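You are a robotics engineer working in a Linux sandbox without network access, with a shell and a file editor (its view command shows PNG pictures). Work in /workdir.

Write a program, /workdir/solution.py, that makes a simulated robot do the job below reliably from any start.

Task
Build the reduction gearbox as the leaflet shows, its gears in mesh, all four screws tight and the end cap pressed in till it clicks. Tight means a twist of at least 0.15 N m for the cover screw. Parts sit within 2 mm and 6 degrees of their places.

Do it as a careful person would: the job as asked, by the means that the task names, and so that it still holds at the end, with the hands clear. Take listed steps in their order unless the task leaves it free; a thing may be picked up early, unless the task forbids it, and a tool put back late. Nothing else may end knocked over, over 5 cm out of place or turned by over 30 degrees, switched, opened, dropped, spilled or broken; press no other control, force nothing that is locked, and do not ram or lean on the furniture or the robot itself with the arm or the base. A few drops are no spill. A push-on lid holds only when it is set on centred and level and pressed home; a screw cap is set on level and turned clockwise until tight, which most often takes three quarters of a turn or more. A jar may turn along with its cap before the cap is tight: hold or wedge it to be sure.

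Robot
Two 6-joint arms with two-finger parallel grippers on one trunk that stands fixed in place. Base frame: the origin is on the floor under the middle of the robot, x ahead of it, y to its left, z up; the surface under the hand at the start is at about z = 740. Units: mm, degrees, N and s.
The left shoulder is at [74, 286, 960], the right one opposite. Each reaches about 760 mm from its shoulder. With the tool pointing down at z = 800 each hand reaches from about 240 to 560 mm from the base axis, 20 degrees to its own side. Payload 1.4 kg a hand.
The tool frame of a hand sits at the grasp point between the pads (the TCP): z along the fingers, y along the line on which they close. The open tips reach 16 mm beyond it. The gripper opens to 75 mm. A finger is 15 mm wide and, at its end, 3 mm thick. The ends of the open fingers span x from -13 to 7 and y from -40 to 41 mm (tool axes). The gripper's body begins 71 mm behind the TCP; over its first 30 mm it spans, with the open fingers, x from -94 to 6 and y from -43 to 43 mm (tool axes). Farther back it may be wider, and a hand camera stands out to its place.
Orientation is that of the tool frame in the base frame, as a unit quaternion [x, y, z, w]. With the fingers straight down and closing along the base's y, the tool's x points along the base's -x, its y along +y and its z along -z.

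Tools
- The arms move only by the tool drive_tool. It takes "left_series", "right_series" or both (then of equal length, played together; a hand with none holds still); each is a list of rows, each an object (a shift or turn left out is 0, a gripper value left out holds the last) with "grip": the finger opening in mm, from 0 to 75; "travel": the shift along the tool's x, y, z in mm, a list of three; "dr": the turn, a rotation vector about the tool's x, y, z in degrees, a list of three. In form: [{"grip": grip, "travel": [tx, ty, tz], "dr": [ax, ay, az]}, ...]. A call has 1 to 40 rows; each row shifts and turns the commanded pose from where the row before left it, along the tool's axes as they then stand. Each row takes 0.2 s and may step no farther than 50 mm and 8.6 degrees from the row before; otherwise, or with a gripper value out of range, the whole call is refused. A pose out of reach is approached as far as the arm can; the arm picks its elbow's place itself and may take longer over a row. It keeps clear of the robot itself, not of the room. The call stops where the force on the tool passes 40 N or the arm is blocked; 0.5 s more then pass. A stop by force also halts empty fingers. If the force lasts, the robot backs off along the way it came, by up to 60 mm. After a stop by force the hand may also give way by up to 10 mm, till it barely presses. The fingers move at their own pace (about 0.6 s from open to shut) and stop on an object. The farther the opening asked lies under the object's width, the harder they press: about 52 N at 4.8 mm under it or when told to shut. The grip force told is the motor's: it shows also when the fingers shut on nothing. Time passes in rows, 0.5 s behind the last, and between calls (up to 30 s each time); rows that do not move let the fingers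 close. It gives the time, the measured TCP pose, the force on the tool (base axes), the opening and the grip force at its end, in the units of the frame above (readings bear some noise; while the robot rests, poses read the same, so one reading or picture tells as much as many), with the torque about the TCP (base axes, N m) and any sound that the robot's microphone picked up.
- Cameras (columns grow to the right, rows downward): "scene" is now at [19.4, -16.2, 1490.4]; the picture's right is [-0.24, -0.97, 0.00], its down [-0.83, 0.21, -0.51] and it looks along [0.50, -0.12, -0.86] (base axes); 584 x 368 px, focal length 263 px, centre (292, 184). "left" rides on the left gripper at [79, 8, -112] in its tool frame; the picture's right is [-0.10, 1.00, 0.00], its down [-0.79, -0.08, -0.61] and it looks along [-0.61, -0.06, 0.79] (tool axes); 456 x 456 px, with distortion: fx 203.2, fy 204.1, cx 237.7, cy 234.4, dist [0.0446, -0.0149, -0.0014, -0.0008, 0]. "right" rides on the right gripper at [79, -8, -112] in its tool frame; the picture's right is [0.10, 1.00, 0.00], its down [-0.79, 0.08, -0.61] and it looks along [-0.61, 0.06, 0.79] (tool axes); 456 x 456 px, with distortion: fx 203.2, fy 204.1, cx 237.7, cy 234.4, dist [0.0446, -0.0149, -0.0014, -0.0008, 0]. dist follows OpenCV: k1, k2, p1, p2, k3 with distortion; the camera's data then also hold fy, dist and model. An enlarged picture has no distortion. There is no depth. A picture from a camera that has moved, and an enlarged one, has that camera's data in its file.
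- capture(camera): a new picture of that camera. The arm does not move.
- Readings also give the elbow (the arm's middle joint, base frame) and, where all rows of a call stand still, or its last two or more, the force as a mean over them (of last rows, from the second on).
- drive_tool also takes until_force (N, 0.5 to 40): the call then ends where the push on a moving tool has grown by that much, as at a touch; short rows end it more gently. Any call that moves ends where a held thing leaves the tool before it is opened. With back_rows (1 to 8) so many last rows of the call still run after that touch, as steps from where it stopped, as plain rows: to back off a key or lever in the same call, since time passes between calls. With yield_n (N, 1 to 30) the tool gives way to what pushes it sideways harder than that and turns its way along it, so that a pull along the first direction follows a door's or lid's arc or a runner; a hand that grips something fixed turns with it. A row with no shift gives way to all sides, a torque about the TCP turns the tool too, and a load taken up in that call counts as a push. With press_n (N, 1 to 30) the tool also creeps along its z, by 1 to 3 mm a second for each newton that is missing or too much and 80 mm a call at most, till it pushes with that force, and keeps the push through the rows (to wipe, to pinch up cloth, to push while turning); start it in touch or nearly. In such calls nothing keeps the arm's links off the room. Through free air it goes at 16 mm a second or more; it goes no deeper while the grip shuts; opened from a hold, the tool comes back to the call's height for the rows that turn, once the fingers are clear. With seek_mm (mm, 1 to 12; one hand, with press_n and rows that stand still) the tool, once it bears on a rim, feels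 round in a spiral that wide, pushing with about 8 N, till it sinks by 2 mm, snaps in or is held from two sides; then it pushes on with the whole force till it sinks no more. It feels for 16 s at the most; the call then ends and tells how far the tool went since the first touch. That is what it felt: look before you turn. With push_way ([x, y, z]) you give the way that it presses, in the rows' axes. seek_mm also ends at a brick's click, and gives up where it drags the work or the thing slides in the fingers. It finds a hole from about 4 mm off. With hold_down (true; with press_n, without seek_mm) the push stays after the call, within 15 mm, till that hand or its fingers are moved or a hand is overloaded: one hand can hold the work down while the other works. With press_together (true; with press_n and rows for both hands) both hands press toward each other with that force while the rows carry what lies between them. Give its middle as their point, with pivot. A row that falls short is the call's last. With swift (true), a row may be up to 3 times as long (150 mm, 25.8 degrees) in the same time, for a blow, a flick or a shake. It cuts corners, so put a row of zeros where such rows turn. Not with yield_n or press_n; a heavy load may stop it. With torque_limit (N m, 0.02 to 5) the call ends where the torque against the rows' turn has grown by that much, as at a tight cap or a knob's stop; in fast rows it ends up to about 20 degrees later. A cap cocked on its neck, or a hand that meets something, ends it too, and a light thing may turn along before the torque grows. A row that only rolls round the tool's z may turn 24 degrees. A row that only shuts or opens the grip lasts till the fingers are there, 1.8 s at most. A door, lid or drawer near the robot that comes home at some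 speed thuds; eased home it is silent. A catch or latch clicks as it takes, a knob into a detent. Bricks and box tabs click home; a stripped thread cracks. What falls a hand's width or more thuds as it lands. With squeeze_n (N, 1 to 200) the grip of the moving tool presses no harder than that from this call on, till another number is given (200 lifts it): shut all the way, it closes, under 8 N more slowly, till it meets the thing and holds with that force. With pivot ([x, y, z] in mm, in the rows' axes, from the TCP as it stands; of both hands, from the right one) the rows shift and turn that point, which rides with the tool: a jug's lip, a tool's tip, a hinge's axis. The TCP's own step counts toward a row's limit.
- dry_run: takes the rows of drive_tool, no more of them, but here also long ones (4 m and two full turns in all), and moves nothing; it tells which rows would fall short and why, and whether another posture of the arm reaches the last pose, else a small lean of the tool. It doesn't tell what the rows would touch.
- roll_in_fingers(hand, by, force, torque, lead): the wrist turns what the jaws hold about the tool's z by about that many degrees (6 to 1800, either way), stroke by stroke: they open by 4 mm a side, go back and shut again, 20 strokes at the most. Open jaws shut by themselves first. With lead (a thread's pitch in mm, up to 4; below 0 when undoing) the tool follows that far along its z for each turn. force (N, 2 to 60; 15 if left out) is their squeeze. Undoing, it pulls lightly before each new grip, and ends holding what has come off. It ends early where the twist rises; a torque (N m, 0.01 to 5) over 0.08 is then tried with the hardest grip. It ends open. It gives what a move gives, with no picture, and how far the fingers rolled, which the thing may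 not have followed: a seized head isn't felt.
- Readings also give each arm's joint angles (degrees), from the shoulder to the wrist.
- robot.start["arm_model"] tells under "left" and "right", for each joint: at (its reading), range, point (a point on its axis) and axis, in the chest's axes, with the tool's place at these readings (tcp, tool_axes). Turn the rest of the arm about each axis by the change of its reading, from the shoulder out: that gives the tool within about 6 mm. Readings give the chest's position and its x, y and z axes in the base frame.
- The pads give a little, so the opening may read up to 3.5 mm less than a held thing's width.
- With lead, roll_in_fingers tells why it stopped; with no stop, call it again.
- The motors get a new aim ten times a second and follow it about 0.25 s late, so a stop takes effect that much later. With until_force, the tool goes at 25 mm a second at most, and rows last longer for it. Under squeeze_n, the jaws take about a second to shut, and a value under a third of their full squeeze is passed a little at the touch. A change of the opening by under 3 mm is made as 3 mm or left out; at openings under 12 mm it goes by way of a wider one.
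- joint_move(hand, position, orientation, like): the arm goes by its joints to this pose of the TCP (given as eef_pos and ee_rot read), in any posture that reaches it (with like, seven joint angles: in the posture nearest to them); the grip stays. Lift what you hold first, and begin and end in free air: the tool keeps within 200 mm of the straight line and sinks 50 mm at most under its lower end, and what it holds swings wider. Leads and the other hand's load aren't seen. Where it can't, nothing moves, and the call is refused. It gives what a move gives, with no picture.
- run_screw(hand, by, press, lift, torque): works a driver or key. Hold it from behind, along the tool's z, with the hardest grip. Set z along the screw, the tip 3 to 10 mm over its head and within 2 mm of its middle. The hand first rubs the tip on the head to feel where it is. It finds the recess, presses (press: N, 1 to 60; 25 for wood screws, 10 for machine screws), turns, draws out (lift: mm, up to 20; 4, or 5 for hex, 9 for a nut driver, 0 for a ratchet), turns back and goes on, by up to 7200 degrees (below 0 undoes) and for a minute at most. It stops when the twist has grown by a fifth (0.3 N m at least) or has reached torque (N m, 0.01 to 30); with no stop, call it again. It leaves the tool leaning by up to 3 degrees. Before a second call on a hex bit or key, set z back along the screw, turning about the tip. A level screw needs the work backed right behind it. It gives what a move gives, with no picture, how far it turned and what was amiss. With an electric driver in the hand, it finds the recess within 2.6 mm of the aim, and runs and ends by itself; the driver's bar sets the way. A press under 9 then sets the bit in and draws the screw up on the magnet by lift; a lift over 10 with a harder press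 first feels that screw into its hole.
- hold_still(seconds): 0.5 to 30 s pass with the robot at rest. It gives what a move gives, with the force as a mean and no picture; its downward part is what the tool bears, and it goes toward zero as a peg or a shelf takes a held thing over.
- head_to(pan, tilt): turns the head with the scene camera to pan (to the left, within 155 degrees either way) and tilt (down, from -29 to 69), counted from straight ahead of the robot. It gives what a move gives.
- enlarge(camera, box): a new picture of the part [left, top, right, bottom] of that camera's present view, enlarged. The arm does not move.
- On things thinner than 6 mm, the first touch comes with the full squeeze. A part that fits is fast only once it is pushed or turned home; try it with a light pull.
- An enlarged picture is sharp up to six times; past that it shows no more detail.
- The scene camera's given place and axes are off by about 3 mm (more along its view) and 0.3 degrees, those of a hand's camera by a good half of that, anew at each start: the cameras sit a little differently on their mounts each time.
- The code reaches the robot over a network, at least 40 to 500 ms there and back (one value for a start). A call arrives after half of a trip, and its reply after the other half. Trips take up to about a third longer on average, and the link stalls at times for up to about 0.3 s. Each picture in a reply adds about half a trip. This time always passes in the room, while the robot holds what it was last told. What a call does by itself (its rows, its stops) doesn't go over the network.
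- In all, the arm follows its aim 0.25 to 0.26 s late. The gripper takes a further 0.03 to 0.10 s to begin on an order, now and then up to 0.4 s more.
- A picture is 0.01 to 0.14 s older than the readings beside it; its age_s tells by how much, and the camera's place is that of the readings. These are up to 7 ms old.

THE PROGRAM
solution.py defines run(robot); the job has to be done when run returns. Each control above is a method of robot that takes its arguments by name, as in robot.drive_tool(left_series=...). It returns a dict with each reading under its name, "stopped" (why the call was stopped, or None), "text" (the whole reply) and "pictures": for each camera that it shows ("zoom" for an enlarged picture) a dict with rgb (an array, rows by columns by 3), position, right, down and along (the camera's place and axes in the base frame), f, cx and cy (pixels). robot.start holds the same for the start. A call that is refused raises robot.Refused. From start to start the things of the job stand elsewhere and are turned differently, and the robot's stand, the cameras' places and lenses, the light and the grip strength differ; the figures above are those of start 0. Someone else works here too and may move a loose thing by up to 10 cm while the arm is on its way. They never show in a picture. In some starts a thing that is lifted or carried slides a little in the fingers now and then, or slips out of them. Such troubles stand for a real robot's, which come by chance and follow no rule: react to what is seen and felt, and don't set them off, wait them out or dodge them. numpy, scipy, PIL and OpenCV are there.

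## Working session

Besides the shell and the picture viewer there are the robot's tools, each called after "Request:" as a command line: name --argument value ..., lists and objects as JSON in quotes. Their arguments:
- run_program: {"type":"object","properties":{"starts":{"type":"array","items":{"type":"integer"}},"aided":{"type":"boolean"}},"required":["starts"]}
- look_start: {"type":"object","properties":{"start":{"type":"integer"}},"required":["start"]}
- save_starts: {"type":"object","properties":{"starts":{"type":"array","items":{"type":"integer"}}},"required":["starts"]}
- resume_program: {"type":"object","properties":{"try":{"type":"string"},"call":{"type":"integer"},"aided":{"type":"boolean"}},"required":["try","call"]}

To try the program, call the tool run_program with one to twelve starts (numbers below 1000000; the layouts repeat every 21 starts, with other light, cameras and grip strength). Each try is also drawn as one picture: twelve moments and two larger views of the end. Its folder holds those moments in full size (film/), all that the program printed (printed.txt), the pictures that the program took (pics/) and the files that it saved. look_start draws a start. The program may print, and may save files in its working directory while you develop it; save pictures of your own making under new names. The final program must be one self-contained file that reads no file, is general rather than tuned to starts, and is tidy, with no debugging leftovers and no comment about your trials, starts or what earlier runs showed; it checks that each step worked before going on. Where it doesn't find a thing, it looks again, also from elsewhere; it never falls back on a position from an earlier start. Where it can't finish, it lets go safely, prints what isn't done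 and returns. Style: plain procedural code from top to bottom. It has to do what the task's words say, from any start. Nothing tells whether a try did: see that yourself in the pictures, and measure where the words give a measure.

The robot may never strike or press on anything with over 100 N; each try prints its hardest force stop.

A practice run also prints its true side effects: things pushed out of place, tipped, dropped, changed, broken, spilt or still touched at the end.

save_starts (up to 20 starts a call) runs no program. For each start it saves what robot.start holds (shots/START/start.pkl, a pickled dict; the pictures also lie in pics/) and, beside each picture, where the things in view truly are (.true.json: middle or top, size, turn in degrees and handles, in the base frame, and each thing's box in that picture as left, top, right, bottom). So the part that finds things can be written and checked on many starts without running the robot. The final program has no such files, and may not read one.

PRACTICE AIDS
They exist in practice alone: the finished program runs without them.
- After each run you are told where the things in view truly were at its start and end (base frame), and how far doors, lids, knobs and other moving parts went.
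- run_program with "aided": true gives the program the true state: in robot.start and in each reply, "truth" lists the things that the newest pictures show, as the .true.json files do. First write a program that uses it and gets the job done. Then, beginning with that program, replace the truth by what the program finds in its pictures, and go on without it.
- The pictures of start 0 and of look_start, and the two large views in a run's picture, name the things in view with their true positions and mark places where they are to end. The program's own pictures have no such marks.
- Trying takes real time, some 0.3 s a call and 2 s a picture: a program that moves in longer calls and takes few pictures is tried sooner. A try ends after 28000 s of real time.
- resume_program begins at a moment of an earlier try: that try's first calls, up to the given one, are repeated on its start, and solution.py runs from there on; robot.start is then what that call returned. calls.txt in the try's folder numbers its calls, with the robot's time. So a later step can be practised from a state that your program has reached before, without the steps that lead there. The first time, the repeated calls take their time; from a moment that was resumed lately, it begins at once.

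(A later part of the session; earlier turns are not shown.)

```bash
cd /workdir && cat src/3_vision.py src/4_survey.py
```

```text
# ---------------------------------------------------------------- fitting outlines to pictures

def pixels(view, points):
    """Where points of the base frame lie in a view."""
    local = apply(inv(view["pose"]), points)
    return local[..., :2] / np.maximum(local[..., 2:], 1) * view["f"] + view["centre"]


def on_level(view, pixel, height):
    """The points at a height that lie behind pixels."""
    flat = (np.asarray(pixel, float) - view["centre"]) / view["f"]
    rays = np.concatenate([flat, np.ones_like(flat[..., :1])], -1) @ view["pose"][:3, :3].T
    eye = view["pose"][:3, 3]
    return eye + rays * (height - eye[2]) / np.minimum(rays[..., 2:], -1e-3)


def sample(image, at):
    flat = at.reshape(len(at), -1, 2).astype("f4")
    values = cv2.remap(image, flat[..., 0], flat[..., 1], cv2.INTER_LINEAR, borderMode=cv2.BORDER_REPLICATE)
    return values.reshape(at.shape[:-1] + image.shape[2:])


def as_view(picture):
    axes = np.column_stack([picture["right"], picture["down"], picture["along"]])
    rgb = cv2.GaussianBlur(np.asarray(picture["rgb"], "f4"), (0, 0), 0.7)
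    return {"rgb": rgb, "f": picture["f"], "centre": np.array([picture["cx"], picture["cy"]]) - 0.5,
            "pose": frame(picture["position"], Rotation.from_matrix(axes).as_matrix()),
            "free": np.ones(rgb.shape[:2], "f4")}


def hide(view, points):
    """Marks what lies behind the hull of these points as hidden in a view."""
    hull = cv2.convexHull(np.clip(pixels(view, points), -9000, 9000).astype("i4"))
    cv2.fillConvexPoly(view["free"], hull, 0)
    cv2.polylines(view["free"], [hull], True, 0, 7)
    view.pop("slopes", None)


def hide_thing(view, kind, pose):
    for block in SHAPES[kind]["blocks"]:
        hide(view, apply(pose, block_points(block, 4)))


def enlarged(camera, whole, middle, share):
    """A picture of a share of a camera's whole view, round a pixel of it."""
    size = np.array(whole["rgb"].shape[1::-1], float)
    half = size / 2 * np.clip(share, 1 / 6, 1)
    middle = np.clip(middle, half, size - half)
    box = np.r_[middle - half, middle + half].tolist()
    return as_view(call("enlarge", camera=camera, box=box)["pictures"]["zoom"])


def zoom(camera, whole, points):
    at = pixels(whole, points)
    return enlarged(camera, whole, (at.min(0) + at.max(0)) / 2, (np.ptp(at, axis=0) / whole["rgb"].shape[1::-1]).max())


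def camera_view(camera, points):
    """What a camera sees round the points, with the camera where it truly is and the hands marked as hidden."""
    lens = state["lens"][camera]
    pose = tool(camera) @ state["mount"][camera] if camera in SIDE else state["head error"] @ lens["pose"]
    view = dict(zoom(camera, dict(lens, pose=pose), points), pose=pose)
    for hand in [camera] if camera in SIDE else SIDE:
        for side in (1, -1):
            finger = finger_points(opening(hand), side)
            for part in (finger[:, 2] >= -11, finger[:, 2] <= -9):
                hide(view, apply(tool(hand), finger[part]))
        for block in [(-44, 0, 51, 60, 5, -75, -56)] if camera == hand else body_blocks(hand):
            hide(view, apply(tool(hand), block_points(block, 20)))
    return view


def surround(model, pose, margin):
    """Points that enclose a thing with a margin."""
    points = apply(pose, model["points"][::3])
    return np.vstack([points + margin * way for way in (X, -X, Y, -Y)])


def visible_edges(view, model, pose):
    """The model's edge points that the camera can see, their pixels, normals there and polarities.
    A view may bring a map of the heights of other things that stand in its way."""
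    eye = apply(inv(pose), view["pose"][:3, 3])
    points, tangents, polarity = [model["points"]], [model["tangents"]], [model["polarity"]]
    for radius, bottom, top in model.get("rods", ()):
        z = np.arange(bottom + 0.5, top, 1.0)
        for side in (1, -1):
            angle = np.arctan2(eye[1], eye[0]) + side * np.arccos(min(radius / norm(eye[:2]), 1))
            points.append(np.c_[0 * z + radius * np.cos(angle), 0 * z + radius * np.sin(angle), z])
            tangents.append(np.tile(side * Z, (len(z), 1)))
            polarity.append(0 * z)
    points, tangents, polarity = np.vstack(points), np.vstack(tangents), np.concatenate(polarity)
    at = pixels(view, apply(pose, points))
    along = pixels(view, apply(pose, points + 0.1 * tangents)) - at
    normals = along[:, ::-1] * [-1, 1] / (norm(along, axis=1)[:, None] + 1e-12)
    keep, steps = np.ones(len(points), bool), np.r_[0.8, 1.6, 2.6, 4:30:2, 30:90:4]
    rays = (eye - points) / norm(eye - points, axis=1)[:, None]
    if "heights" in view:
        sights = apply(pose, points[:, None] + steps[:, None] * rays[:, None])
        keep &= (sights[..., 2] > look_up(view["heights"], sights) - 2.5).all(1)
    if "dark" in model:
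        steps = np.r_[steps, -steps] if model["dark"] else steps
        keep &= distance(model, points[:, None] + steps[:, None] * rays[:, None]).min(1) > -0.05
        chamfer = keep & (polarity == CHAMFER) & (view["f"] > norm(eye))
        keep[chamfer] = distance(model, points[chamfer, None] - steps[:4, None] * rays[chamfer, None]).min(1) > -0.05
        polarity = np.where(polarity == CHAMFER, 0, polarity)
        if model["dark"]:
            aside = 0.6 * np.c_[normals, 0 * polarity] @ (inv(pose) @ view["pose"])[:3, :3].T
            depth = distance(model, (points + aside)[:, None] + steps[:, None] * rays[:, None]).min(1)
            polarity = np.where(depth > 0, -1, 1)
    return points[keep], at[keep], normals[keep], polarity[keep]


def in_sight(view, at):
    inside = ((at > 3) & (at < np.array(view["rgb"].shape[1::-1]) - 4)).all(1)
    return inside & (sample(view["free"], at[:, None])[:, 0] > 0.5)


def nearest_edges(view, at, normals, polarity, reach):
    """Along each normal: the offset of the likeliest edge in the picture, and a weight for it."""
    offsets = np.arange(-reach - 1.5, reach + 1.6, 0.5)
    line = at[:, None] + offsets[:, None] * normals[:, None]
    profile = sum(sample(view["rgb"], line + k * normals[:, None, ::-1] * [-1, 1]) for k in (-1, 0, 1)) / 3
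    slope, offsets = profile[:, 2:] - profile[:, :-2], offsets[1:-1]
    strength = norm(slope, axis=2) * (slope.sum(2) * polarity[:, None] <= 0)
    peaks = (strength[:, 1:-1] >= strength[:, :-2]) & (strength[:, 1:-1] > strength[:, 2:])
    score = peaks * np.sqrt(strength[:, 1:-1]) * np.exp(-(offsets[1:-1] / reach) ** 2)
    rows, best = np.arange(len(at)), score.argmax(1) + 1
    before, peak, after = (strength[rows, best + k] for k in (-1, 0, 1))
    contrast = peak / (profile[rows, best + 1].mean(1) + 30) * (score.max(1) > 0)
    between = 0.25 * (before - after) / np.minimum(before - 2 * peak + after, -1e-6)
    return offsets[best] + np.clip(between, -0.5, 0.5), np.clip((contrast - 0.035) / 0.12, 0, 1)


def fit(view, model, pose, spread, reaches=(8, 5, 3, 2.5, 2.5)):
    """Refines a pose so that the model's edges meet the picture's, within a spread of six numbers
    along and about the model's axes. Gives the pose and the share of edge points that match."""
    start, stiffness = pose, np.diag(1 / np.square(spread))
    for reach in reaches:
        points, at, normals, polarity = visible_edges(view, model, pose)
        seen = in_sight(view, at)
        if seen.sum() < max(12, 0.25 * len(seen)):
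            return start, 0.0
        points, at, normals, polarity = points[seen], at[seen], normals[seen], polarity[seen]
        offsets, trust = nearest_edges(view, at, normals, polarity, reach)
        goals = at + offsets[:, None] * normals
        for _ in range(4):
            relative = inv(view["pose"]) @ pose
            local = apply(relative, points)
            errors = ((goals - pixels(view, apply(pose, points))) * normals).sum(1)
            slope = np.c_[normals, -(normals * local[:, :2]).sum(1) / local[:, 2]] * view["f"] / local[:, 2:]
            slope = slope @ relative[:3, :3]
            slope = np.c_[slope, np.radians(np.cross(points, slope))]
            weighted = slope.T * trust / (1 + (4 * errors / reach) ** 2) ** 2
            pull = weighted @ errors + stiffness @ untwist(inv(pose) @ start)
            pose = pose @ twist(np.linalg.solve(weighted @ slope + stiffness, pull))
    return pose, float(np.mean((abs(errors) < 1.2) & (trust > 0.1)))


def slope_maps(view):
    """At half size, how plainly the picture has an edge of each of 16 directions, with either polarity or its own."""
    if "slopes" not in view:
        small = cv2.GaussianBlur(cv2.pyrDown(np.log(view["rgb"] + 30)), (0, 0), 0.8)
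        shown = cv2.erode(cv2.resize(view["free"], small.shape[1::-1]), np.ones((3, 3)))
        dx, dy = (np.moveaxis(cv2.Sobel(small, -1, k, 1 - k), 2, 0) * shown / 8 for k in (1, 0))
        maps = []
        for angle in np.arange(8, dtype="f4") * np.pi / 8:
            across, along = dx * np.cos(angle) + dy * np.sin(angle), dx * np.sin(angle) - dy * np.cos(angle)
            maps.append(np.clip([abs(across).sum(0), -across.sum(0), across.sum(0)] - 0.7 * abs(along).sum(0), 0, 0.2))
        view["slopes"] = [(either, own) for either, own, _ in maps] + [(either, own) for either, _, own in maps]
    return view["slopes"]


def search(view, model, poses, span):
    """Slides each pose by up to span mm across and down the picture. Gives the best places, best first."""
    slopes, found = slope_maps(view), []
    rows, columns = slopes[0][0].shape
    for pose in poses:
        _, at, normals, polarity = visible_edges(view, model, pose)
        middle = apply(pose, model["points"].mean(0))
        depth = apply(inv(view["pose"]), middle)[2]
        far = (np.full(2, span) * view["f"] / depth / 2).astype(int) + 1
        bins = np.round(heading(normals * np.where(polarity < 0, -1, 1)[:, None]) / 22.5).astype(int) % 16
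        votes, chosen = np.zeros(2 * far[::-1] + 1, "f4"), slice(None, None, len(at) // 200 + 1)
        for (u, v), way, sign in zip(np.round(at[chosen] / 2).astype(int) - far, bins[chosen], polarity[chosen]):
            left, right = max(u, 0), min(u + votes.shape[1], columns)
            top, bottom = max(v, 0), min(v + votes.shape[0], rows)
            if left < right and top < bottom:
                votes[top - v:bottom - v, left - u:right - u] += slopes[way][int(sign != 0)][top:bottom, left:right]
        shift = 2 * (np.array(np.unravel_index(votes.argmax(), votes.shape))[::-1] - far)
        if view["pose"][2, 3] - middle[2] > depth / 2:
            moved = on_level(view, pixels(view, middle) + shift, middle[2]) - middle
        else:
            moved = view["pose"][:3, :2] @ shift * depth / view["f"]
        found.append((votes.max() / max(len(bins[chosen]), 1), frame(moved) @ pose))
    return [pose for _, pose in sorted(found, key=lambda item: -item[0])]


def match(view, model, poses, span, spread, tries=3):
    """The best fit of a model near any of these poses, and its quality."""
    return max((fit(view, model, pose, spread) for pose in search(view, model, poses, span)[:tries]),
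               key=lambda result: result[1])


# ---------------------------------------------------------------- the map of the bench
# The map is a view from the head straight down, with one pixel to a millimetre of the bench.

MAP_CORNER, MAP_SIZE = np.array([920, 700]), (740, 1400)
TILES = [(385, 370), (385, 0), (385, -390), (670, 390), (670, 0), (670, -410)]
RACK_TOP, RACK_SCREW_FOOT = BENCH + 13, BENCH + 4
RESTING_LEANS = {"bearing": (), "cap": (180,), "screw": (78, 180), "pinion": (63, 90, 105),
                 "output": (21, 90, 113), "cluster": (37, 46, 90, 143)}


def cell(points):
    """Column and row in the map under points."""
    return (MAP_CORNER - np.asarray(points)[..., :2])[..., ::-1]


def look_up(grid, points):
    at = np.round(cell(points)).astype(int)
    return grid[np.clip(at[..., 1], 0, MAP_SIZE[0] - 1), np.clip(at[..., 0], 0, MAP_SIZE[1] - 1)]


def paint(grid, points, value, lower=False):
    """Raises (or lowers) the map to a value within the hull of the points."""
    hull = cv2.convexHull(np.clip(np.round(cell(points)), 0, np.array(MAP_SIZE[::-1]) - 1).astype("i4"))
    left, top, width, height = cv2.boundingRect(hull)
    inside = cv2.fillConvexPoly(np.zeros((height, width), "u1"), hull - np.int32([left, top]), 1) > 0
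    part = grid[top:top + height, left:left + width]
    part[inside] = (np.minimum if lower else np.maximum)(part[inside], value)


def round_kernel(radius):
    return cv2.getStructuringElement(cv2.MORPH_ELLIPSE, (2 * radius + 1, 2 * radius + 1))


def blobs(mask, least, join=0):
    """The pixels of each connected patch of at least so many, largest first."""
    _, labels, stats, _ = cv2.connectedComponentsWithStats(cv2.dilate(mask.astype("u1"), round_kernel(join)))
    patches = [np.argwhere((labels == k) & mask)[:, ::-1] for k in np.flatnonzero(stats[:, 4] >= least) if k]
    return sorted((patch for patch in patches if len(patch) >= least), key=len, reverse=True)


def stitch(tiles):
    eye = tiles[0]["pose"][:3, 3]
    view = {"f": eye[2] - BENCH, "centre": cell(eye), "pose": frame(eye, np.column_stack([-Y, -X, -Z])),
            "rgb": np.zeros(MAP_SIZE + (3,), "f4")}
    ground = on_level(view, np.indices(MAP_SIZE).transpose(1, 2, 0)[..., ::-1], BENCH)
    border = np.zeros(MAP_SIZE)
    for tile in tiles:
        at = pixels(tile, ground)
        inner = np.minimum(at, np.array(tile["rgb"].shape[1::-1]) - 1 - at).min(-1) * sample(tile["free"], at)
        view["rgb"][inner > border] = sample(tile["rgb"], at)[inner > border]
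        border = np.maximum(border, inner)
    view["free"] = (border > 0).astype("f4")
    return view


def colours(view):
    """Masks of the colours that matter, judged against the mat's own colour."""
    logs, middle = np.log(view["rgb"] + 6), np.s_[220:560:4, 300:1100:4]
    usual = np.median(logs[middle][view["free"][middle] > 0], axis=0)
    red, green, blue = np.moveaxis(logs - usual, -1, 0)
    light, warm, cool = (red + green + blue) / 3, red - green, blue - green
    mat, fixture = (abs(warm - 0.02) < 0.12) & (abs(cool) < 0.09) & (light > -1.1), cool > 0.4
    return {"mat": mat, "blue": fixture, "thing": ~mat & ~fixture, "black": ~fixture & (green < -0.85),
            "dark": ~mat & (cool < 0.55) & (green < -0.3),
            "red": (warm > 0.6) & (cool > -0.33 * warm), "brass": (warm > 0.4) & (cool < -0.33 * warm)}


def resting(kind, middle, leaning, azimuth, level=BENCH):
    """The pose of a thing that rests on a level with its middle over a point."""
    model = SHAPES[kind]
    centred = turn(Z, azimuth) @ turn(Y, leaning) @ frame([0, 0, -max(b[6] for b in model["blocks"]) / 2])
    lowest = min(apply(centred, block_points(block, 1))[:, 2].min() for block in model["blocks"])
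    return frame([middle[0], middle[1], level - lowest]) @ centred


def resting_poses(kind, middle, level=BENCH):
    return [resting(kind, middle, leaning, azimuth, level) for leaning in RESTING_LEANS[kind]
            for azimuth in np.arange(0.0, 360, 360 if leaning == 180 else 20)]


def middle_of(kind, pose):
    return apply(pose, [0, 0, max(block[6] for block in SHAPES[kind]["blocks"]) / 2])


def rest_spread(kind, pose, height=1.0):
    """How freely a fit may move a resting thing, along and about its own axes."""
    if kind in ("housing", "cover"):
        return 8, 8, height, 0.3 * height, 0.3 * height, 6
    if lean(pose) < 45 or lean(pose) > 170:
        tip = 4 if kind in SHAFTS or 2 < lean(pose) < 45 else 0.5
        return 6, 6, height, tip, tip, 0.01
    return height + 0.5, 6, 6, 10, 2 if kind == "screw" else 6, 0.01


def match_resting(view, kind, poses, span, height=1.0, tries=3):
    fits = [fit(view, SHAPES[kind], pose, rest_spread(kind, pose, height))
            for pose in search(view, SHAPES[kind], poses, span)[:tries]]
    return max(fits, key=lambda result: result[1])


def silhouette(view, blocks, pose):
    inside = np.zeros(view["free"].shape, "u1")
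    for block in blocks:
        at = np.round(pixels(view, apply(pose, block_points(block, 2))))
        cv2.fillConvexPoly(inside, cv2.convexHull(at.astype("i4")), 1)
    return inside > 0


def hide_clutter(view, masks):
    """Hides the leaflet and all else that reaches the map's far border. Gives the mat and the clutter's heights."""
    bare = np.zeros(MAP_SIZE, "u1")
    patch = blobs(cv2.morphologyEx(masks["mat"].astype("u1"), cv2.MORPH_OPEN, round_kernel(3)) > 0, 1)[0]
    bare[tuple(patch.T[::-1])] = 1
    mat = cv2.fillConvexPoly(np.zeros(MAP_SIZE, "u1"), cv2.convexHull(patch.astype("i4")), 1)
    solid = cv2.morphologyEx(((1 - bare) * view["free"]).astype("u1"), cv2.MORPH_OPEN, np.ones((41, 41)))
    labels = cv2.connectedComponents(solid)[1]
    clutter = cv2.dilate((np.isin(labels, labels[:40]) * solid).astype("u1") * mat, round_kernel(6))
    view["free"] *= (1 - clutter) * mat
    return (mat > 0) & (clutter == 0), BENCH + np.minimum(4 * cv2.distanceTransform(clutter, cv2.DIST_L2, 3), 300)


def add_fixtures(view, masks, heights):
    """Enters the key, its stand and the racks in the heights, and hides their fittings. Gives the racks' tops."""
    for patch in blobs(masks["red"] & (view["free"] > 0), 700):
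        bar = on_level(view, patch, BENCH + 100)
        paint(heights, bar, BENCH + 114)
        hide(view, bar)
    racks = np.zeros(MAP_SIZE, "u1")
    for patch in blobs(masks["blue"] & (view["free"] > 0), 900, join=6):
        top = RACK_TOP if np.ptp(patch[:, 0]) > 110 else BENCH + 40
        low, high = np.zeros(MAP_SIZE, "u1"), np.zeros(MAP_SIZE, "u1")
        paint(low, on_level(view, patch, BENCH), 1)
        paint(high, on_level(view, patch, top - 3), 1)
        heights[(low & high) > 0] = np.maximum(heights[(low & high) > 0], top)
        if top == RACK_TOP:
            racks |= low
        else:
            hide(view, on_level(view, patch, BENCH))
    return racks > 0


def find_slab(view, model):
    """Where the gearbox or the loose cover stands on the bench, or None."""
    poses = [standing(560, -60, yaw) for yaw in np.arange(0, 180, 4.0)]
    pose, quality = match(view, model, poses, 480, (8, 8, 3, 1, 1, 6))
    return standing(*pose[:2, 3], heading(pose[:3, 0])) if quality > 0.35 else None


def find_bearings(view, masks):
    radius = np.hypot(*np.indices((35, 35)) - 17)
    seal = ((radius > 8.5) & (radius < 12.3)).astype("f4")
    pattern = (seal - 1.5 * (radius < 6.5) - 0.5 * (radius > 14.5)) / seal.sum()
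    votes = cv2.filter2D(masks["red"] * view["free"], -1, pattern.astype("f4"))
    found = []
    while votes.max() > 0.2:
        row, column = np.unravel_index(votes.argmax(), votes.shape)
        found.append(standing(*on_level(view, [column, row], BENCH + 8)[:2]))
        cv2.circle(votes, (int(column), int(row)), 22, 0, -1)
    return found


def find_round(view, masks, kind, patch, racks):
    """The best pose of a round part at a patch of the map, upright or as it may lie, and a score for it."""
    mine = np.zeros(MAP_SIZE, bool)
    mine[tuple(patch.T[::-1])] = True
    middle = on_level(view, patch.mean(0), BENCH + {"cap": 9, "screw": 7}.get(kind, 24))
    span = 8 if kind in ("cap", "screw") else 22

    def scored(pose, quality):
        blocks = SHAPES[kind]["blocks"]
        core = silhouette(view, [max(blocks, key=lambda block: block[2])], pose)
        filled = 1 - (core & masks["mat"]).sum() / max(core.sum(), 1)
        if kind == "screw":
            filled *= min(1, (core & masks["black"]).sum() / max(core.sum(), 1) / (0.2 if lean(pose) < 45 else 0.6))
        return pose, quality * filled * ((silhouette(view, blocks, pose) & mine).sum() / len(patch)) ** 0.5

    fits = [(None, 0.0)]
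    if kind != "screw":
        fits.append(scored(*match_resting(view, kind, [standing(*middle[:2])], span)))
    elif racks[mine].mean() > 0.6:
        foot = frame([*on_level(view, patch.mean(0), RACK_SCREW_FOOT + 19)[:2], RACK_SCREW_FOOT])
        return scored(*match_resting(dict(view, heights=np.full(MAP_SIZE, RACK_TOP + 2)), kind, [foot], span))
    if fits[-1][1] < 0.62:
        for pose in search(view, SHAPES[kind], resting_poses(kind, middle), span)[:6]:
            pose, score = scored(*fit(view, SHAPES[kind], pose, rest_spread(kind, pose)))
            fits.append((pose, score - 0.1 * (kind != "screw" or lean(pose) > 170)))
    return max(fits, key=lambda result: result[1])


def find_loose(view, masks, wanted, racks):
    """The round parts that the map shows; wanted tells how many of each kind there should be."""
    found = []

    def add(kind, pose):
        found.append({"kind": kind, "pose": pose})
        hide_thing(view, kind, pose)

    def likely(kind, pose):
        return not any(kind == other and norm(pose[:2, 3] - place[:2]) < 15 for other, place in state["ruled out"])

    for pose in [pose for pose in find_bearings(view, masks) if likely("bearing", pose)][:wanted["bearing"]]:
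        add("bearing", pose)
    for kind, colour, least, most in (("cluster", "brass", 500, 9000), ("output", "thing", 1600, 9000),
                                      ("cap", "dark", 500, 1900), ("pinion", "thing", 300, 3000),
                                      ("screw", "dark", 60, 700)):
        mask = cv2.morphologyEx((masks[colour] * view["free"]).astype("u1"), cv2.MORPH_OPEN, round_kernel(3)) > 0
        patches = [patch for patch in blobs(mask, least, join=3 * (colour == "thing"))
                   if len(patch) < most and max(norm(patch.mean(0) - cell(arm_base(hand))) < 790 for hand in SIDE)]
        fits = [find_round(view, masks, kind, patch, racks) for patch in patches[:10 * bool(wanted[kind])]]
        fits = [(pose, score) for pose, score in fits if score > 0.35 and likely(kind, pose)]
        for pose, _ in sorted(fits, key=lambda result: -result[1])[:wanted[kind]]:
            add(kind, pose)
    return found
```

```bash
cd /workdir && cat src/5_motion.py
```

```text
# ---------------------------------------------------------------- keeping clear

MARGINS = {1: np.inf, 3: 3.0, 6: 1.0, 12: 0.3}   # what it costs a grasp to come so near to something


def built():
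    """The kinds and poses of the parts that are in the gearbox so far."""
    return [(kind, state["housing"]["pose"] @ seat) for kind, seat in state["built"]]


def obstacles(*spared):
    """Maps of the heights of everything but some things, as they are and widened by each margin."""
    heights = state["fixtures"].copy()
    things = [(thing["kind"], thing["pose"]) for thing in state["things"] if id(thing) not in map(id, spared)] + built()
    for kind, pose in sorted(things, key=lambda item: not SHAPES[item[0]]["hollows"]):
        for block in SHAPES[kind]["blocks"]:
            points = apply(pose, block_points(block, 3))
            paint(heights, points, points[:, 2].max())
        for hollow in SHAPES[kind]["hollows"]:
            paint(heights, apply(pose, block_points(hollow, 3)), pose[2, 3] + max(hollow[5], 0), lower=True)
    return {margin: cv2.dilate(heights, round_kernel(margin)) for margin in (0, *MARGINS)}


def clearance(heights, poses, points):
    """For each pose, by how much the points of its frame stay above a map."""
    places = apply(poses, points)
    return (places[..., 2] - look_up(heights, places)).min(-1)


def crowding(maps, poses, points):
    """For each pose, the cost of how near the points of its frame come to other things."""
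    cost = np.zeros(poses.shape[:-2])
    near = cost == 0
    for margin, price in sorted(MARGINS.items(), reverse=True):
        near[near] = clearance(maps[margin], poses[near], points) < 0
        cost[near] += price
    return cost


def hand_points(hand):
    """Points on the hand and on what it holds, in the tool frame."""
    points = [both_fingers(opening(hand)), body_points(hand)]
    if state["held"][hand]:
        thing, grasp = state["held"][hand]
        points += [apply(inv(grasp), block_points(block, 8)) for block in SHAPES[thing["kind"]]["blocks"]]
    return np.vstack(points)


def route(hand, goal):
    """Tool poses up, across at the lowest level that clears everything, and down to the goal, with a halt at each corner."""
    start, points = tool(hand), hand_points(hand)
    heights = obstacles(state["held"][hand] and state["held"][hand][0])[12]
    for level in np.arange(BENCH + 40, BENCH + 300, 15):
        ends = np.array([raised(pose, max(0, level - pose[2, 3])) for pose in (start, goal)])
        joints = np.clip(inverse(hand, ends)[0], LIMITS[:, 0] + [0, 0, 18, 0, 0, 0] + 1, LIMITS[:, 1] - 1)
        if clearance(heights, forward(hand, np.linspace(*joints, 50)), points).min() > 14:
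            break
    path = forward(hand, np.linspace(*joints, 50))
    steps = inv(path[:-1]) @ path[1:]
    pace = max(max(norm(six[:3]) / 44, norm(six[3:]) / 7.8) for six in map(untwist, steps))
    path = forward(hand, np.linspace(*joints, int(49 * pace) + 2))
    return [path[0], *path, path[-1], goal]


def travel(hand, goal, grip=None):
    """Takes a hand to a pose in free air, with the other arm out of its way."""
    for other in SIDE:
        if other != hand:
            park(other)
    state["parked"].discard(hand)
    move(hand, route(hand, goal), grip=grip, step=45)


def park(hand):
    if hand not in state["parked"]:
        rest = frame([90, 570 * SIDE[hand], 1000]) @ pointing(83 * SIDE[hand], 0)
        drive(hand, route(hand, rest), step=45)
        state["parked"].add(hand)


def viewpoints(hand, target, ranges=(90, 140)):
    """Free tool poses from which the hand camera looks steeply at a point, past the fingers."""
    azimuth = heading(target - arm_base(hand))
    poses = np.array([frame(target) @ pointing(azimuth + aside, tilt) @ frame([-ahead, 0, -far]) for far in ranges
                      for tilt, ahead in ((0, -20), (15, -10), (-20, -20), (30, 10), (45, 35))
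                      for aside in (0, 25, -25, 50, -50, 80, -80)])
    return poses[(room(hand, poses) > 10) & (clearance(obstacles()[12], poses, hand_points(hand)) > 25)]


# ---------------------------------------------------------------- calibration

SIGHTINGS = 4   # of the housing, for each arm


def calibrate_camera(hand):
    """Finds where the hand camera sits on the gripper, from the outline of the open fingers."""
    points, tangents = [], []
    for side in (1, -1):
        corners = (FINGER_EDGE + Y * opening(hand) / 2) * [1, side, 1]
        for a, b in zip(corners, corners[1:]):
            shares = np.linspace(0.12, 0.88, 24) if norm(b - a) > 5 else np.linspace(0.3, 0.7, 4)
            points.append(a + np.outer(shares, b - a))
            tangents.append(np.tile(side * (b - a) / norm(b - a), (len(shares), 1)))
    model = {"points": np.vstack(points), "tangents": np.vstack(tangents), "polarity": -np.ones(len(np.vstack(points)))}
    lens = dict(state["lens"][hand], pose=state["mount"][hand])
    view = dict(zoom(hand, lens, model["points"] * [1, 1.15, 1]), pose=lens["pose"])
    pose, quality = fit(view, model, np.eye(4), (2, 2, 2, 0.12, 0.12, 0.12), reaches=(14, 12, 8, 5, 3, 2.5))
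    if quality > 0.5:
        state["mount"][hand] = inv(pose) @ lens["pose"]
    return quality > 0.5


def solve_offsets(sightings):
    """Finds the offsets of the joint readings and the housing's pose that agree best with the
    sightings. Gives how far each sighting is off then, in units of the usual scatter."""
    guess, before = state["housing"]["pose"], np.ravel([state["offsets"][hand] for hand in SIDE])

    def unpack(numbers):
        return dict(zip(SIDE, numbers[3:].reshape(2, 6))), guess @ twist(np.r_[numbers[:2], 0, 0, 0, numbers[2]])

    def errors(numbers):
        offsets, housing = unpack(numbers)
        misses = [untwist(inv(housing) @ shifted_joints(hand, read, offsets[hand]) @ seen)
                  for hand, read, seen in sightings]
        return np.r_[(np.array(misses) / [1, 1, 1.3, 0.35, 0.35, 0.25]).ravel(), numbers[:3] / [5, 5, 1], numbers[3:] / 1.7]

    solution = least_squares(errors, np.r_[0, 0, 0, before], loss="soft_l1")
    state["offsets"], pose = unpack(solution.x)
    return pose, abs(solution.fun[:-15]).reshape(-1, 6).max(1)


def calibrate_arms():
    """Looks at the housing from several postures of each arm that can get there. Gives its pose."""
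    sightings, pose = [], state["housing"]["pose"]
    state["ready"], views = set(), {hand: viewpoints(hand, apply(pose, Z * FLANGE)) for hand in SIDE}
    for hand, poses in views.items():
        if len(poses) < np.clip(max(map(len, views.values())), SIGHTINGS, 12):
            continue
        joints, order = inverse(hand, poses)[0], [0]
        while len(order) < SIGHTINGS:
            order.append(norm((joints[:, None] - joints[order]) / [1, 1, 1, 1, 1, 2], axis=2).min(1).argmax())
        for count, index in enumerate(sorted(order, key=lambda k: joints[k, 5])):
            travel(hand, poses[index], grip=75)
            if hand not in state["mounted"] and calibrate_camera(hand):
                state["mounted"].add(hand)
            view = camera_view(hand, surround(SHAPES["housing"], pose, 25 if count else 55))
            guesses = [pose @ frame(Z * rise) @ turn(Z, yaw) for rise in (0, -12, 12) for yaw in (0, -4, 4)]
            seen, _ = match(view, SHAPES["housing"], guesses, 25 if count else 55, (15, 15, 15, 4, 4, 4))
            seen, quality = fit(view, SHAPES["housing"], seen, (15, 15, 15, 4, 4, 4))
            if quality > 0.55:
                sightings.append((hand, read_pose(hand), inv(tool(hand)) @ seen))
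                pose, misses = solve_offsets(sightings)
        agreeing = sightings and sum(misses[[seen[0] == hand for seen in sightings]] < 4)
        require(agreeing and agreeing >= SIGHTINGS - 1, "the sightings of the housing disagree")
        state["ready"].add(hand)
    require(state["ready"], "the housing is out of reach")
    return pose


# ---------------------------------------------------------------- surveying

def head_tiles():
    for hand in SIDE:
        park(hand)
    whole = state["lens"]["scene"]
    return [enlarged("scene", whole, pixels(whole, [x, y, BENCH]), whole["f"] / 950) for x, y in TILES]


def loose(kind):
    """The things of a kind that aren't built in yet, the nearest to the gearbox first."""
    return sorted((thing for thing in state["things"] if thing["kind"] == kind),
                  key=lambda thing: norm((thing["pose"] - state["housing"]["pose"])[:2, 3]))


def wanted():
    """How many parts of each kind are still to be built in."""
    return {kind: count - [other for other, _ in state["built"]].count(kind) for kind, count in COUNTS.items()}


def on_gearbox(thing):
    place = apply(inv(state["housing"]["pose"]), thing["pose"][:3, 3])
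    return place[2] > 4 and abs(place[0]) < 94 and abs(place[1]) < 48


def survey(tiles):
    """Maps the bench anew from the head camera's pictures. Parts known to lie on the gearbox are kept."""
    view = stitch([dict(tile, pose=state["head error"] @ tile["pose"]) for tile in tiles])
    masks, housing = colours(view), state["housing"]
    covered = any(thing["kind"] == "cover" and on_gearbox(thing) for thing in state["things"])
    pose = None if covered else find_slab(view, gearbox_shape())
    if pose is not None:
        housing["pose"] = pose if pose[:3, 0] @ housing["pose"][:3, 0] > 0 else pose @ turn(Z, 180)
    things = [thing for thing in state["things"] if thing is not housing and on_gearbox(thing)] + [housing]
    for kind, pose in [(thing["kind"], thing["pose"]) for thing in things] + built():
        hide_thing(view, kind, pose)
    missing = {kind: count - [thing["kind"] for thing in things].count(kind) for kind, count in wanted().items()}
    pose = find_slab(view, SHAPES["cover"]) if missing["cover"] else None
    if pose is not None:
        things.append({"kind": "cover", "pose": pose})
        hide_thing(view, "cover", pose)
    state["mat"], state["fixtures"] = hide_clutter(view, masks)
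    racks = add_fixtures(view, masks, state["fixtures"])
    state["things"] = things + find_loose(view, masks, missing, racks)


def calibrate():
    """Maps the bench, calibrates the arms on the housing, and fits the head camera to them."""
    tiles = head_tiles()
    survey(tiles)
    view = camera_view("scene", surround(SHAPES["housing"], state["housing"]["pose"], 25))
    seen, quality = match(view, SHAPES["housing"], [state["housing"]["pose"]], 15, (20, 20, 20, 3, 3, 3))
    require(quality > 0.5, "the housing isn't found")
    correction = calibrate_arms() @ inv(seen)
    require(norm(apply(correction, seen[:3, 3]) - seen[:3, 3]) < 35, "the housing has been moved")
    state["head error"] = correction @ state["head error"]
    survey(tiles)


def scan(kind):
    """Searches the bench with the hand cameras for parts of a kind that the head camera doesn't see."""
    state["ruled out"] = []
    for hand in sorted(state["ready"], key=lambda hand: (hand == "left") == (kind in ("screw", "cap", "cover"))):
        for x, y in ((440, 190), (560, 330), (460, 470), (580, 60)):
            missing = wanted()[kind] - len(loose(kind))
            spot = np.array([x, y * SIDE[hand], BENCH])
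            poses = viewpoints(hand, spot, ranges=(190, 150))
            if missing <= 0 or not len(poses):
                continue
            travel(hand, poses[0], grip=75)
            view = stitch([camera_view(hand, spot + 150 * np.array([X, -X, Y, -Y]))])
            masks = colours(view)
            view["free"] *= state["mat"]
            for other in [(thing["kind"], thing["pose"]) for thing in state["things"]] + built():
                hide_thing(view, *other)
            racks = add_fixtures(view, masks, state["fixtures"].copy())
            state["things"] += find_loose(view, masks, dict(dict.fromkeys(COUNTS, 0), **{kind: missing}), racks)


def wake(robot):
    """Takes note of the cameras, and turns the head to the bench."""
    state.update(robot=robot, read=dict(robot.start), heard="", things=[], built=[], shunned=[], parked=set(),
                 mounted=set(), ready=set(), housing={"kind": "housing", "pose": standing(500, 0, 90)},
                 held=dict.fromkeys(SIDE), offsets=dict.fromkeys(SIDE, np.zeros(6)),
                 fixtures=np.full(MAP_SIZE, BENCH + 120, "f4"))
    state["head error"], state["ruled out"] = np.eye(4), []
    state["lens"] = {hand: as_view(robot.start["pictures"][hand]) for hand in SIDE}
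    state["mount"] = {hand: inv(read_pose(hand)) @ state["lens"][hand]["pose"] for hand in SIDE}
    call("head_to", pan=0, tilt=58)
    state["lens"]["scene"] = as_view(call("capture", camera="scene")["pictures"]["scene"])
```

```bash
cd /workdir && cat src/6_grasps.py
```

```text
# ---------------------------------------------------------------- choosing grasps

def hold(width, low, tilt, cost=0.0, at=np.eye(4), depth=2.0):
    """A way to hold a thing: in the frame at, the fingers lean by tilt and reach down to the height low."""
    axes, pad = pointing(0, tilt), np.array([3 * np.clip(tilt / 20, -1, 1), 0, 16 - depth])
    below = min(apply(axes, [[6, 0, 16], [-6, 0, 16]] - pad)[:, 2])
    return {"pose": at @ frame(Z * (low - below)) @ axes @ frame(-pad), "width": width, "cost": cost}


def lying_holds(width, height, leaning, low, depth):
    """Ways to hold a thing that leans, round a point of its axis."""
    return [hold(width, low, tilt, 0, frame(Z * height) @ turn(Y, -leaning) @ turn(Z, way), depth)
            for tilt in (-33, -27, -15, 0, 15, 28, 36, 43) for way in (0, 180)]


def wall_holds(width, low, depth, places):
    """Ways to pinch a wall of the housing or the cover; a place is (x, y, the wall's heading, cost)."""
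    return [hold(width, low, tilt, cost, turn(Z, half) @ frame([x, y, 0]) @ turn(Z, angle + way), depth)
            for x, y, angle, cost in places for half in (0, 180) for way in (0, 180) for tilt in TILTS[:-1]]


TILTS = (0, 10, 20, 28, 35, 42, -12)
HOLDS = {
    "cover": [hold(42, 9, tilt, depth=4) for tilt in TILTS],
    "bearing": [hold(28, 2.5, tilt) for tilt in TILTS],
    "cap": [hold(34, 4.5, tilt) for tilt in TILTS],
    "cluster": [hold(17.1, 38.5, tilt, depth=3) for tilt in TILTS],
    "output": [hold(11.6, 56, tilt, depth=9) for tilt in TILTS] + lying_holds(11.6, 58, 90, -9, 6),
    "pinion": [hold(11.6, 56, tilt, depth=9) for tilt in TILTS] + lying_holds(11.6, 58, 90, -9, 6),
    "screw": [hold(13, 16.5, tilt) for tilt in TILTS] + lying_holds(13, 20, 78, -4.7, 3),
}
SLIDING_HOLDS = {
    "housing": wall_holds(11, 22, 12, [(0, 42.5, 0, 0), (35, 42.5, 0, 1), (-35, 42.5, 0, 1), (88, 0, 90, 1.5)]),
    "cover": wall_holds(42, 9, 4, [(0, 0, 0, 0), (35, 0, 0, 0.3)])
    + wall_holds(8.5, 9, 4, [(45 + 17.5 * np.sin(angle), 17.5 * np.cos(angle), -np.degrees(angle), 1)
                             for angle in np.radians(np.arange(0, 181, 20))]),
}
PRESSING_HOLDS = {"bearing": [hold(19, 8, tilt) for tilt in TILTS], "cap": [hold(0, 12, tilt) for tilt in TILTS]}
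REGRASP = 2.0   # what it costs to set a thing down and take it up again


def effort(hand, poses, width, gap, maps):
    """What it costs to have the hand at tool poses with each finger a gap away from the thing."""
    tilt = 180 - lean(poses)
    level, camera_up = abs(poses[..., 2, 1]) < 0.38, poses[..., 2, 0] > -0.73
    cost = np.where((tilt < 72) & level & camera_up & (hand in state["ready"]), (tilt / 45) ** 2, np.inf)
    for failed in state["shunned"]:
        cost += (norm((poses - failed)[..., :2, 3], axis=-1) < 30) * (norm((poses - failed)[..., :3, :3], axis=(-2, -1)) < 0.5)
    near = poses[np.isfinite(cost)]
    reach = np.minimum(room(hand, near), room(hand, raised(near, 50)) + 4)
    cost[np.isfinite(cost)] += np.where(reach > 6, np.clip(1 - reach / 40, 0, 1) + (inverse(hand, near)[0][:, 5] / 130) ** 2, np.inf)
    near = poses[np.isfinite(cost)]
    fingers = np.vstack([both_fingers(width + 2 * gap), both_fingers(width + 4)])
    hitting = clearance(maps[12], near, body_points(hand)) < 4
    cost[np.isfinite(cost)] += np.where(hitting, np.inf, crowding(maps, near, fingers))
    return cost


def grasp_costs(kind, poses, gap, maps, ways=HOLDS):
    """For each pose of a thing, and each hand's ways to hold it: the least cost, and the grasp for that."""
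    spins = turn(Z, np.arange(0, 360, 180 if SHAPES[kind]["hollows"] else 15))
    costs, grasps = [], []
    for hand in SIDE:
        for way in ways[kind]:
            choice = spins @ way["pose"]
            cost = effort(hand, np.array(poses)[:, None] @ choice, way["width"], gap, maps)
            costs.append(cost.min(1) + way["cost"] / 2)
            grasps.append(choice[cost.argmin(1)])
    return np.transpose(costs), np.swapaxes(grasps, 0, 1)


def stage_poses(thing, maps):
    """Poses on free spots of the mat in which a thing can be set down: upright, or as it has lain."""
    kind, leaning = thing["kind"], lean(thing["pose"])
    free = state["mat"] & (maps[1] <= BENCH)
    space = np.minimum(cv2.distanceTransform(free.astype("u1"), cv2.DIST_L2, 5), 75)
    places = MAP_CORNER - np.indices(MAP_SIZE).transpose(1, 2, 0)
    far = np.min([norm(places - arm_base(hand)[:2], axis=2) for hand in SIDE], 0)
    merit = np.where((space > 32) & (far > 270) & (far < 560), space - abs(far - 380) / 5, -np.inf)
    if kind == "cover":
        turns = [(0, azimuth) for azimuth in np.arange(0.0, 180, 15)]
    else:
        turns = [(leaning, azimuth) for azimuth in np.arange(0.0, 360, 30) if leaning > 45]
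        turns += [(0, 0)] * (kind != "screw" or not turns)
    poses = []
    while np.isfinite(merit.max()) and len(poses) < 12 * len(turns):
        spot = places[np.unravel_index(merit.argmax(), MAP_SIZE)]
        merit[norm(places - spot, axis=2) < 70] = -np.inf
        for pose in (resting(kind, spot, *angles) for angles in turns):
            points = apply(pose, SHAPES[kind]["points"])
            if look_up(state["mat"], points).all() and look_up(maps[12], points).max() <= BENCH:
                poses.append(pose)
    return poses


def plan_carry(thing, targets, maps):
    """The first carry on the cheapest way to bring a thing to one of some targets, with up to two stops on the bench."""
    kind = thing["kind"]
    (wide,), (wide_grasps,) = grasp_costs(kind, [thing["pose"]], 6, maps)
    (tight,), (tight_grasps,) = grasp_costs(kind, [thing["pose"]], 3, maps)
    taking = np.minimum(wide, tight + 1.5)
    goals, onward = targets, [0.0] * len(targets)
    putting, releases = grasp_costs(kind, goals, 2.5, maps)
    stages = stage_poses(thing, maps) if (taking + putting).min() > taking.min() + putting.min() + REGRASP else []
    if stages:
        costs, grasps = grasp_costs(kind, stages, 6, maps)
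        last = REGRASP + (costs + putting.min(0)).min(1)
        onward += list(np.minimum(last, REGRASP + ((costs[:, None] + costs).min(2) + last).min(1)))
        goals, putting, releases = goals + stages, np.vstack([putting, costs]), np.vstack([releases, grasps])
    total = taking + putting + np.array(onward)[:, None]
    goal, k = np.unravel_index(total.argmin(), total.shape)
    grasp, gap = (wide_grasps[k], 6) if wide[k] <= taking[k] else (tight_grasps[k], 3)
    return {"cost": total.min(), "thing": thing, "hand": list(SIDE)[k // len(HOLDS[kind])], "grasp": grasp, "gap": gap,
            "width": HOLDS[kind][k % len(HOLDS[kind])]["width"], "final": goal < len(targets),
            "target": goals[goal] @ releases[goal, k] @ inv(grasp)}


def plan_slide(thing, unfitness):
    """The cheapest straight slide of the housing or the cover to a place that is fit for the work. Parts
    are in its way if it would meet them, or if the housing would end between them and the arms."""
    kind, slab = thing["kind"], SHAPES[thing["kind"]]["blocks"][0][:5]
    parts = [other for other in state["things"] if not SHAPES[other["kind"]]["hollows"]]
    maps, rim = obstacles(thing, *parts), outline(*slab, 1, 8)[0]
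    steps = np.mgrid[-280:41:20, -240:241:20, -75:76:15].reshape(3, -1).T[:, None] * np.linspace(0, 1, 11)[:, None]
    paths = frame(steps * [1, 1, 0]) @ thing["pose"] @ turn(Z, steps[..., 2])
    cost = 2 * norm(steps[:, -1] / [100, 100, 60], axis=1) + crowding(maps, paths[:, 1:], rim).max(1)
    for margin, price in ((8, np.inf), (20, 1), (35, 1)):
        cost[~look_up(cv2.erode(state["mat"].astype("u1"), round_kernel(margin)), apply(paths[:, -1], rim)).all(1)] += price
    cost[np.isfinite(cost)] += unfitness(paths[np.isfinite(cost), -1], maps)
    in_way = np.zeros((len(paths), len(parts)), bool)
    for k, part in enumerate(parts):
        spot, size = middle_of(part["kind"], part["pose"]), max(block[2] for block in SHAPES[part["kind"]]["blocks"])
        in_way[:, k] = (block_distance(apply(inv(paths), [spot]), slab + (-99, 99)) < size + 14).any((1, 2))
        back = min(((arm_base(hand) - spot) * [1, 1, 0] for hand in SIDE), key=norm)
        if kind == "housing" and norm(back) > 500:
            lane = spot + np.outer([40, 80, 120], back / norm(back))
            in_way[:, k] |= (block_distance(apply(inv(paths[:, -1]), lane), slab + (-99, 99)) < 15).any(1)
    cost += REGRASP * in_way.sum(1)
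    best = np.argsort(cost)[:150]
    plans = [{"cost": np.inf}]
    for hand in SIDE:
        ways = SLIDING_HOLDS[kind]
        starting = np.array([effort(hand, thing["pose"] @ way["pose"][None], way["width"], 6, maps)[0] + way["cost"] for way in ways])
        for way in (ways[k] for k in np.argsort(starting)[:25] if np.isfinite(starting[k])):
            total = cost[best] + way["cost"] + 2 * effort(hand, paths[best, ::2] @ way["pose"], way["width"], 6, maps).max(1)
            k = best[total.argmin()]
            plans.append({"cost": total.min(), "thing": thing, "hand": hand, "grasp": way["pose"], "gap": 6,
                          "width": way["width"], "path": paths[k], "in way": [parts[n] for n in np.flatnonzero(in_way[k])]})
    return min(plans, key=lambda plan: plan["cost"])


# ---------------------------------------------------------------- looking with the hand camera

def holding(hand):
    """The kind of the thing in a hand, and its pose."""
    thing, grasp = state["held"][hand]
    return thing["kind"], tool(hand) @ inv(grasp)


def look(camera, model, poses, span, spread, before=(), least=0.45, **scene):
    """Where a camera finds a thing that is expected at one of some poses behind others, or None.
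    A bearing is known by the red of its seal alone."""
    view = dict(camera_view(camera, surround(model, poses[0], np.max(span) + 6)), **scene)
    if model is SHAPES["bearing"]:
        view["rgb"] = np.maximum(view["rgb"] @ np.tile(np.float32([[2], [-1], [-1]]), 3), 0)
    for other in before:
        hide_thing(view, *other)
    pose, quality = match(view, model, poses, span, spread)
    return pose if quality > least else None


def look_in_hand(hand):
    """Measures how the thing sits in the fingers; it may have slid or swung between the pads.
    A screw that is seen along its axis shows only where its head is."""
    require(opening(hand) > 6, "the part has slipped out of the fingers")
    thing, grasp = state["held"][hand]
    model, pad, eye = SHAPES[thing["kind"]], frame(12 * Z), (grasp @ state["mount"][hand])[:3, 3]
    spread = (2, 2, 2, 3, 3, 1.5 if model["hollows"] else 0.01)
    near = [(x, 0, 0, 0, 0, 0) for x in (0, -3, 3)]
    far = [(x, 0, z, 0, swing, 0) for x in (0, -4, 4) for z in (0, -4, 4, 8) for swing in (0, -5, 5, -10, 10, -17, 17)]
    if thing["kind"] == "screw" and norm(eye[:2]) < 0.4 * eye[2]:
        spread, far = (2, 2, 0.1, 0.1, 0.1, 0.01), [(x, 0, 0, 0, 0, 0) for x in (-1.5, 1.5, 5)]
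    for slips in (near, far):
        guesses = [tool(hand) @ pad @ twist(slip) @ inv(grasp @ pad) for slip in slips]
        seen = look(hand, model, guesses, (1, 2.5), spread, least=0.5)
        if seen is not None:
            state["held"][hand] = thing, inv(seen) @ tool(hand)
            return
    raise Trouble("the part doesn't sit in the fingers as it should")


def look_at_gearbox(hand, span, *before):
    """The housing's pose as a hand camera sees it now, past some things and what the hand holds."""
    before += (holding(hand),) if state["held"][hand] else ()
    seen = look(hand, gearbox_shape(), [state["housing"]["pose"]], span, (6, 6, 5, 0.7, 0.7, 2), before)
    require(seen is not None, "the gearbox isn't seen where it was")
    state["housing"]["pose"] = standing(*apply(seen, Z * FLANGE)[:2], heading(seen[:3, 0]))
    return seen


# ---------------------------------------------------------------- moving things on the bench

def top_of(kind, pose):
    return max(apply(pose, block_points(block, 3))[:, 2].max() for block in SHAPES[kind]["blocks"])


def forget(thing):
    state["things"] = [other for other in state["things"] if other is not thing]


def pick(plan):
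    """Finds a thing with the hand camera and grasps it."""
    hand, thing, grasp = plan["hand"], plan["thing"], plan["grasp"]
    kind, pose, heights = thing["kind"], thing["pose"], obstacles(thing)[0]
    above = top_of(kind, pose) - apply(pose @ grasp, both_fingers(0))[:, 2].min()
    travel(hand, raised(pose @ grasp, above + 35), grip=plan["width"] + 2 * plan["gap"])
    for span in (24, 6, 4, 4):
        middle = frame(middle_of(kind, pose))
        turns = (0, -15, 15, -30, 30) if span == 24 and lean(pose) > 12 else (0,)
        guesses = [middle @ turn(Z, angle) @ inv(middle) @ pose for angle in turns]
        pose = look(hand, SHAPES[kind], guesses, span, rest_spread(kind, pose, height=4), heights=heights)
        if pose is None and kind != "housing":
            state["ruled out"].append((kind, thing["pose"][:3, 3]))
            forget(thing)
        require(pose is not None, f"the {kind} isn't where it was")
        goal = raised(pose @ grasp, above + 6)
        if span < 24 and norm((goal - tool(hand))[:2, 3]) < 1.2:
            break
        move(hand, [goal])
    move(hand, [pose @ grasp], step=10)
    set_grip(hand, 0)
    centring = frame(Y * (inv(tool(hand)) @ pose @ grasp)[1, 3])
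    state["held"][hand] = thing, inv(pose) @ tool(hand) @ centring
    if abs(opening(hand) - plan["width"] + 1) > 3:
        let_go(hand, plan["gap"], above + 20)
        raise Trouble(f"the fingers have missed the {kind}")


def let_go(hand, gap, rise):
    """Opens the fingers by a gap on each side and lifts the hand away."""
    state["held"][hand][0]["pose"], state["held"][hand] = holding(hand)[1], None
    set_grip(hand, opening(hand) + 1.2 + 2 * gap)
    move(hand, [raised(tool(hand), rise)], step=15)


def set_down(hand, target):
    """Sets the held thing down on the bench."""
    travel(hand, raised(target @ state["held"][hand][1], 14))
    with suppress(Trouble):
        look_in_hand(hand)
    thing, grasp = state["held"][hand]
    move(hand, [raised(target @ grasp, 5)], step=8)
    move(hand, [raised(target @ grasp, -1.5)], step=3)
    let_go(hand, 5, top_of(thing["kind"], target) - BENCH + 10)
    thing["pose"] = target


def put_away(hand):
    """Sets the held thing down on the nearest free spot that suits the way it is held."""
    thing, grasp = state["held"][hand]
    maps = obstacles(thing)
    spins = turn(Z, np.arange(0, 360, 360 if SHAPES[thing["kind"]]["hollows"] else 15))
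    poses = (np.array(stage_poses(thing, maps)).reshape(-1, 1, 4, 4) @ spins).reshape(-1, 4, 4)
    cost = effort(hand, poses @ grasp, opening(hand), 6, maps) + norm((poses - tool(hand))[:, :2, 3], axis=1) / 200
    set_down(hand, poses[cost.argmin()] if np.isfinite(cost).any() else thing["pose"])


def fetch(things, targets):
    """Takes up one of some things so that the hand can bring it to one of the targets. Where no one
    grasp will do, it sets the thing down on the way and takes it up anew. Gives the last plan."""
    for _ in range(4):
        plans = []
        for thing in things:
            plans.append(plan_carry(thing, targets, obstacles(thing)))
            if plans[-1]["cost"] < 3:
                break
        plan = min(plans, key=lambda plan: plan["cost"])
        require(np.isfinite(plan["cost"]), f"the {things[0]['kind']} can't be grasped where it lies")
        pick(plan)
        if plan["final"]:
            return plan
        set_down(plan["hand"], plan["target"])
        things = [plan["thing"]]
    raise Trouble(f"the {things[0]['kind']} can't be brought to its place")


def slide(plan):
    """Pinches the housing or the cover and drags it along a path, with a level force that grows as needed."""
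    hand, thing = plan["hand"], plan["thing"]
    pick(plan)
    command = aim = tool(hand)
    goal = plan["path"][-1] @ inv(thing["pose"]) @ command
    load, level = np.zeros(6), [0, 1, 5]
    for _ in range(40):
        here = tool(hand)
        left, lag = (np.r_[(pose - here)[:2, 3], untwist(pose @ inv(here))[5]] for pose in (goal, aim))
        if norm(left / [6, 6, 3]) < 1 or norm(load[:2]) > 32 or abs(load[5]) > 2.6:
            break
        give = jacobian(hand, here)[:, level]
        load[level] += np.linalg.solve(give.T / np.degrees(STIFFNESS) @ give, lag * [0.001, 0.001, np.radians(1)])
        left *= max(0, 1 - 1 / norm(left / [18, 18, 7]))
        aim = frame([-left[0], -left[1], 0]) @ frame(goal[:3, 3], (turn(Z, -left[2]) @ goal)[:3, :3])
        command, start = straining(hand, aim, load), command
        if drive(hand, [command], step=12, rest=1, start=start)["stopped"]:
            command = tool(hand)
            break
    drive(hand, [tool(hand)], step=12, rest=2, start=command)
    let_go(hand, 6, 45)
    thing["pose"] = standing(*thing["pose"][:2, 3], heading(thing["pose"][:3, 0]))


def relocate(thing, unfitness):
    """Slides the housing or the cover to a better place if that pays, after clearing its way. Tells whether it did."""
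    for _ in range(10):
        present = unfitness(thing["pose"][None], obstacles(thing))[0]
        plan = plan_slide(thing, unfitness) if present > 4 else {"cost": np.inf}
        if plan["cost"] + 1 >= present:
            break
        if not plan["in way"]:
            slide(plan)
            return True
        part, maps = plan["in way"][0], obstacles(*plan["in way"][:1])
        for heights in maps.values():
            paint(heights, apply(plan["path"], outline(0, 0, 115, 70, 30, 0, 20)[0]).reshape(-1, 3), BENCH + 60)
        targets = stage_poses(part, maps)
        require(targets, f"there is no room to move the {part['kind']} aside")
        carry = fetch([part], targets)
        set_down(carry["hand"], carry["target"])
    return False
```

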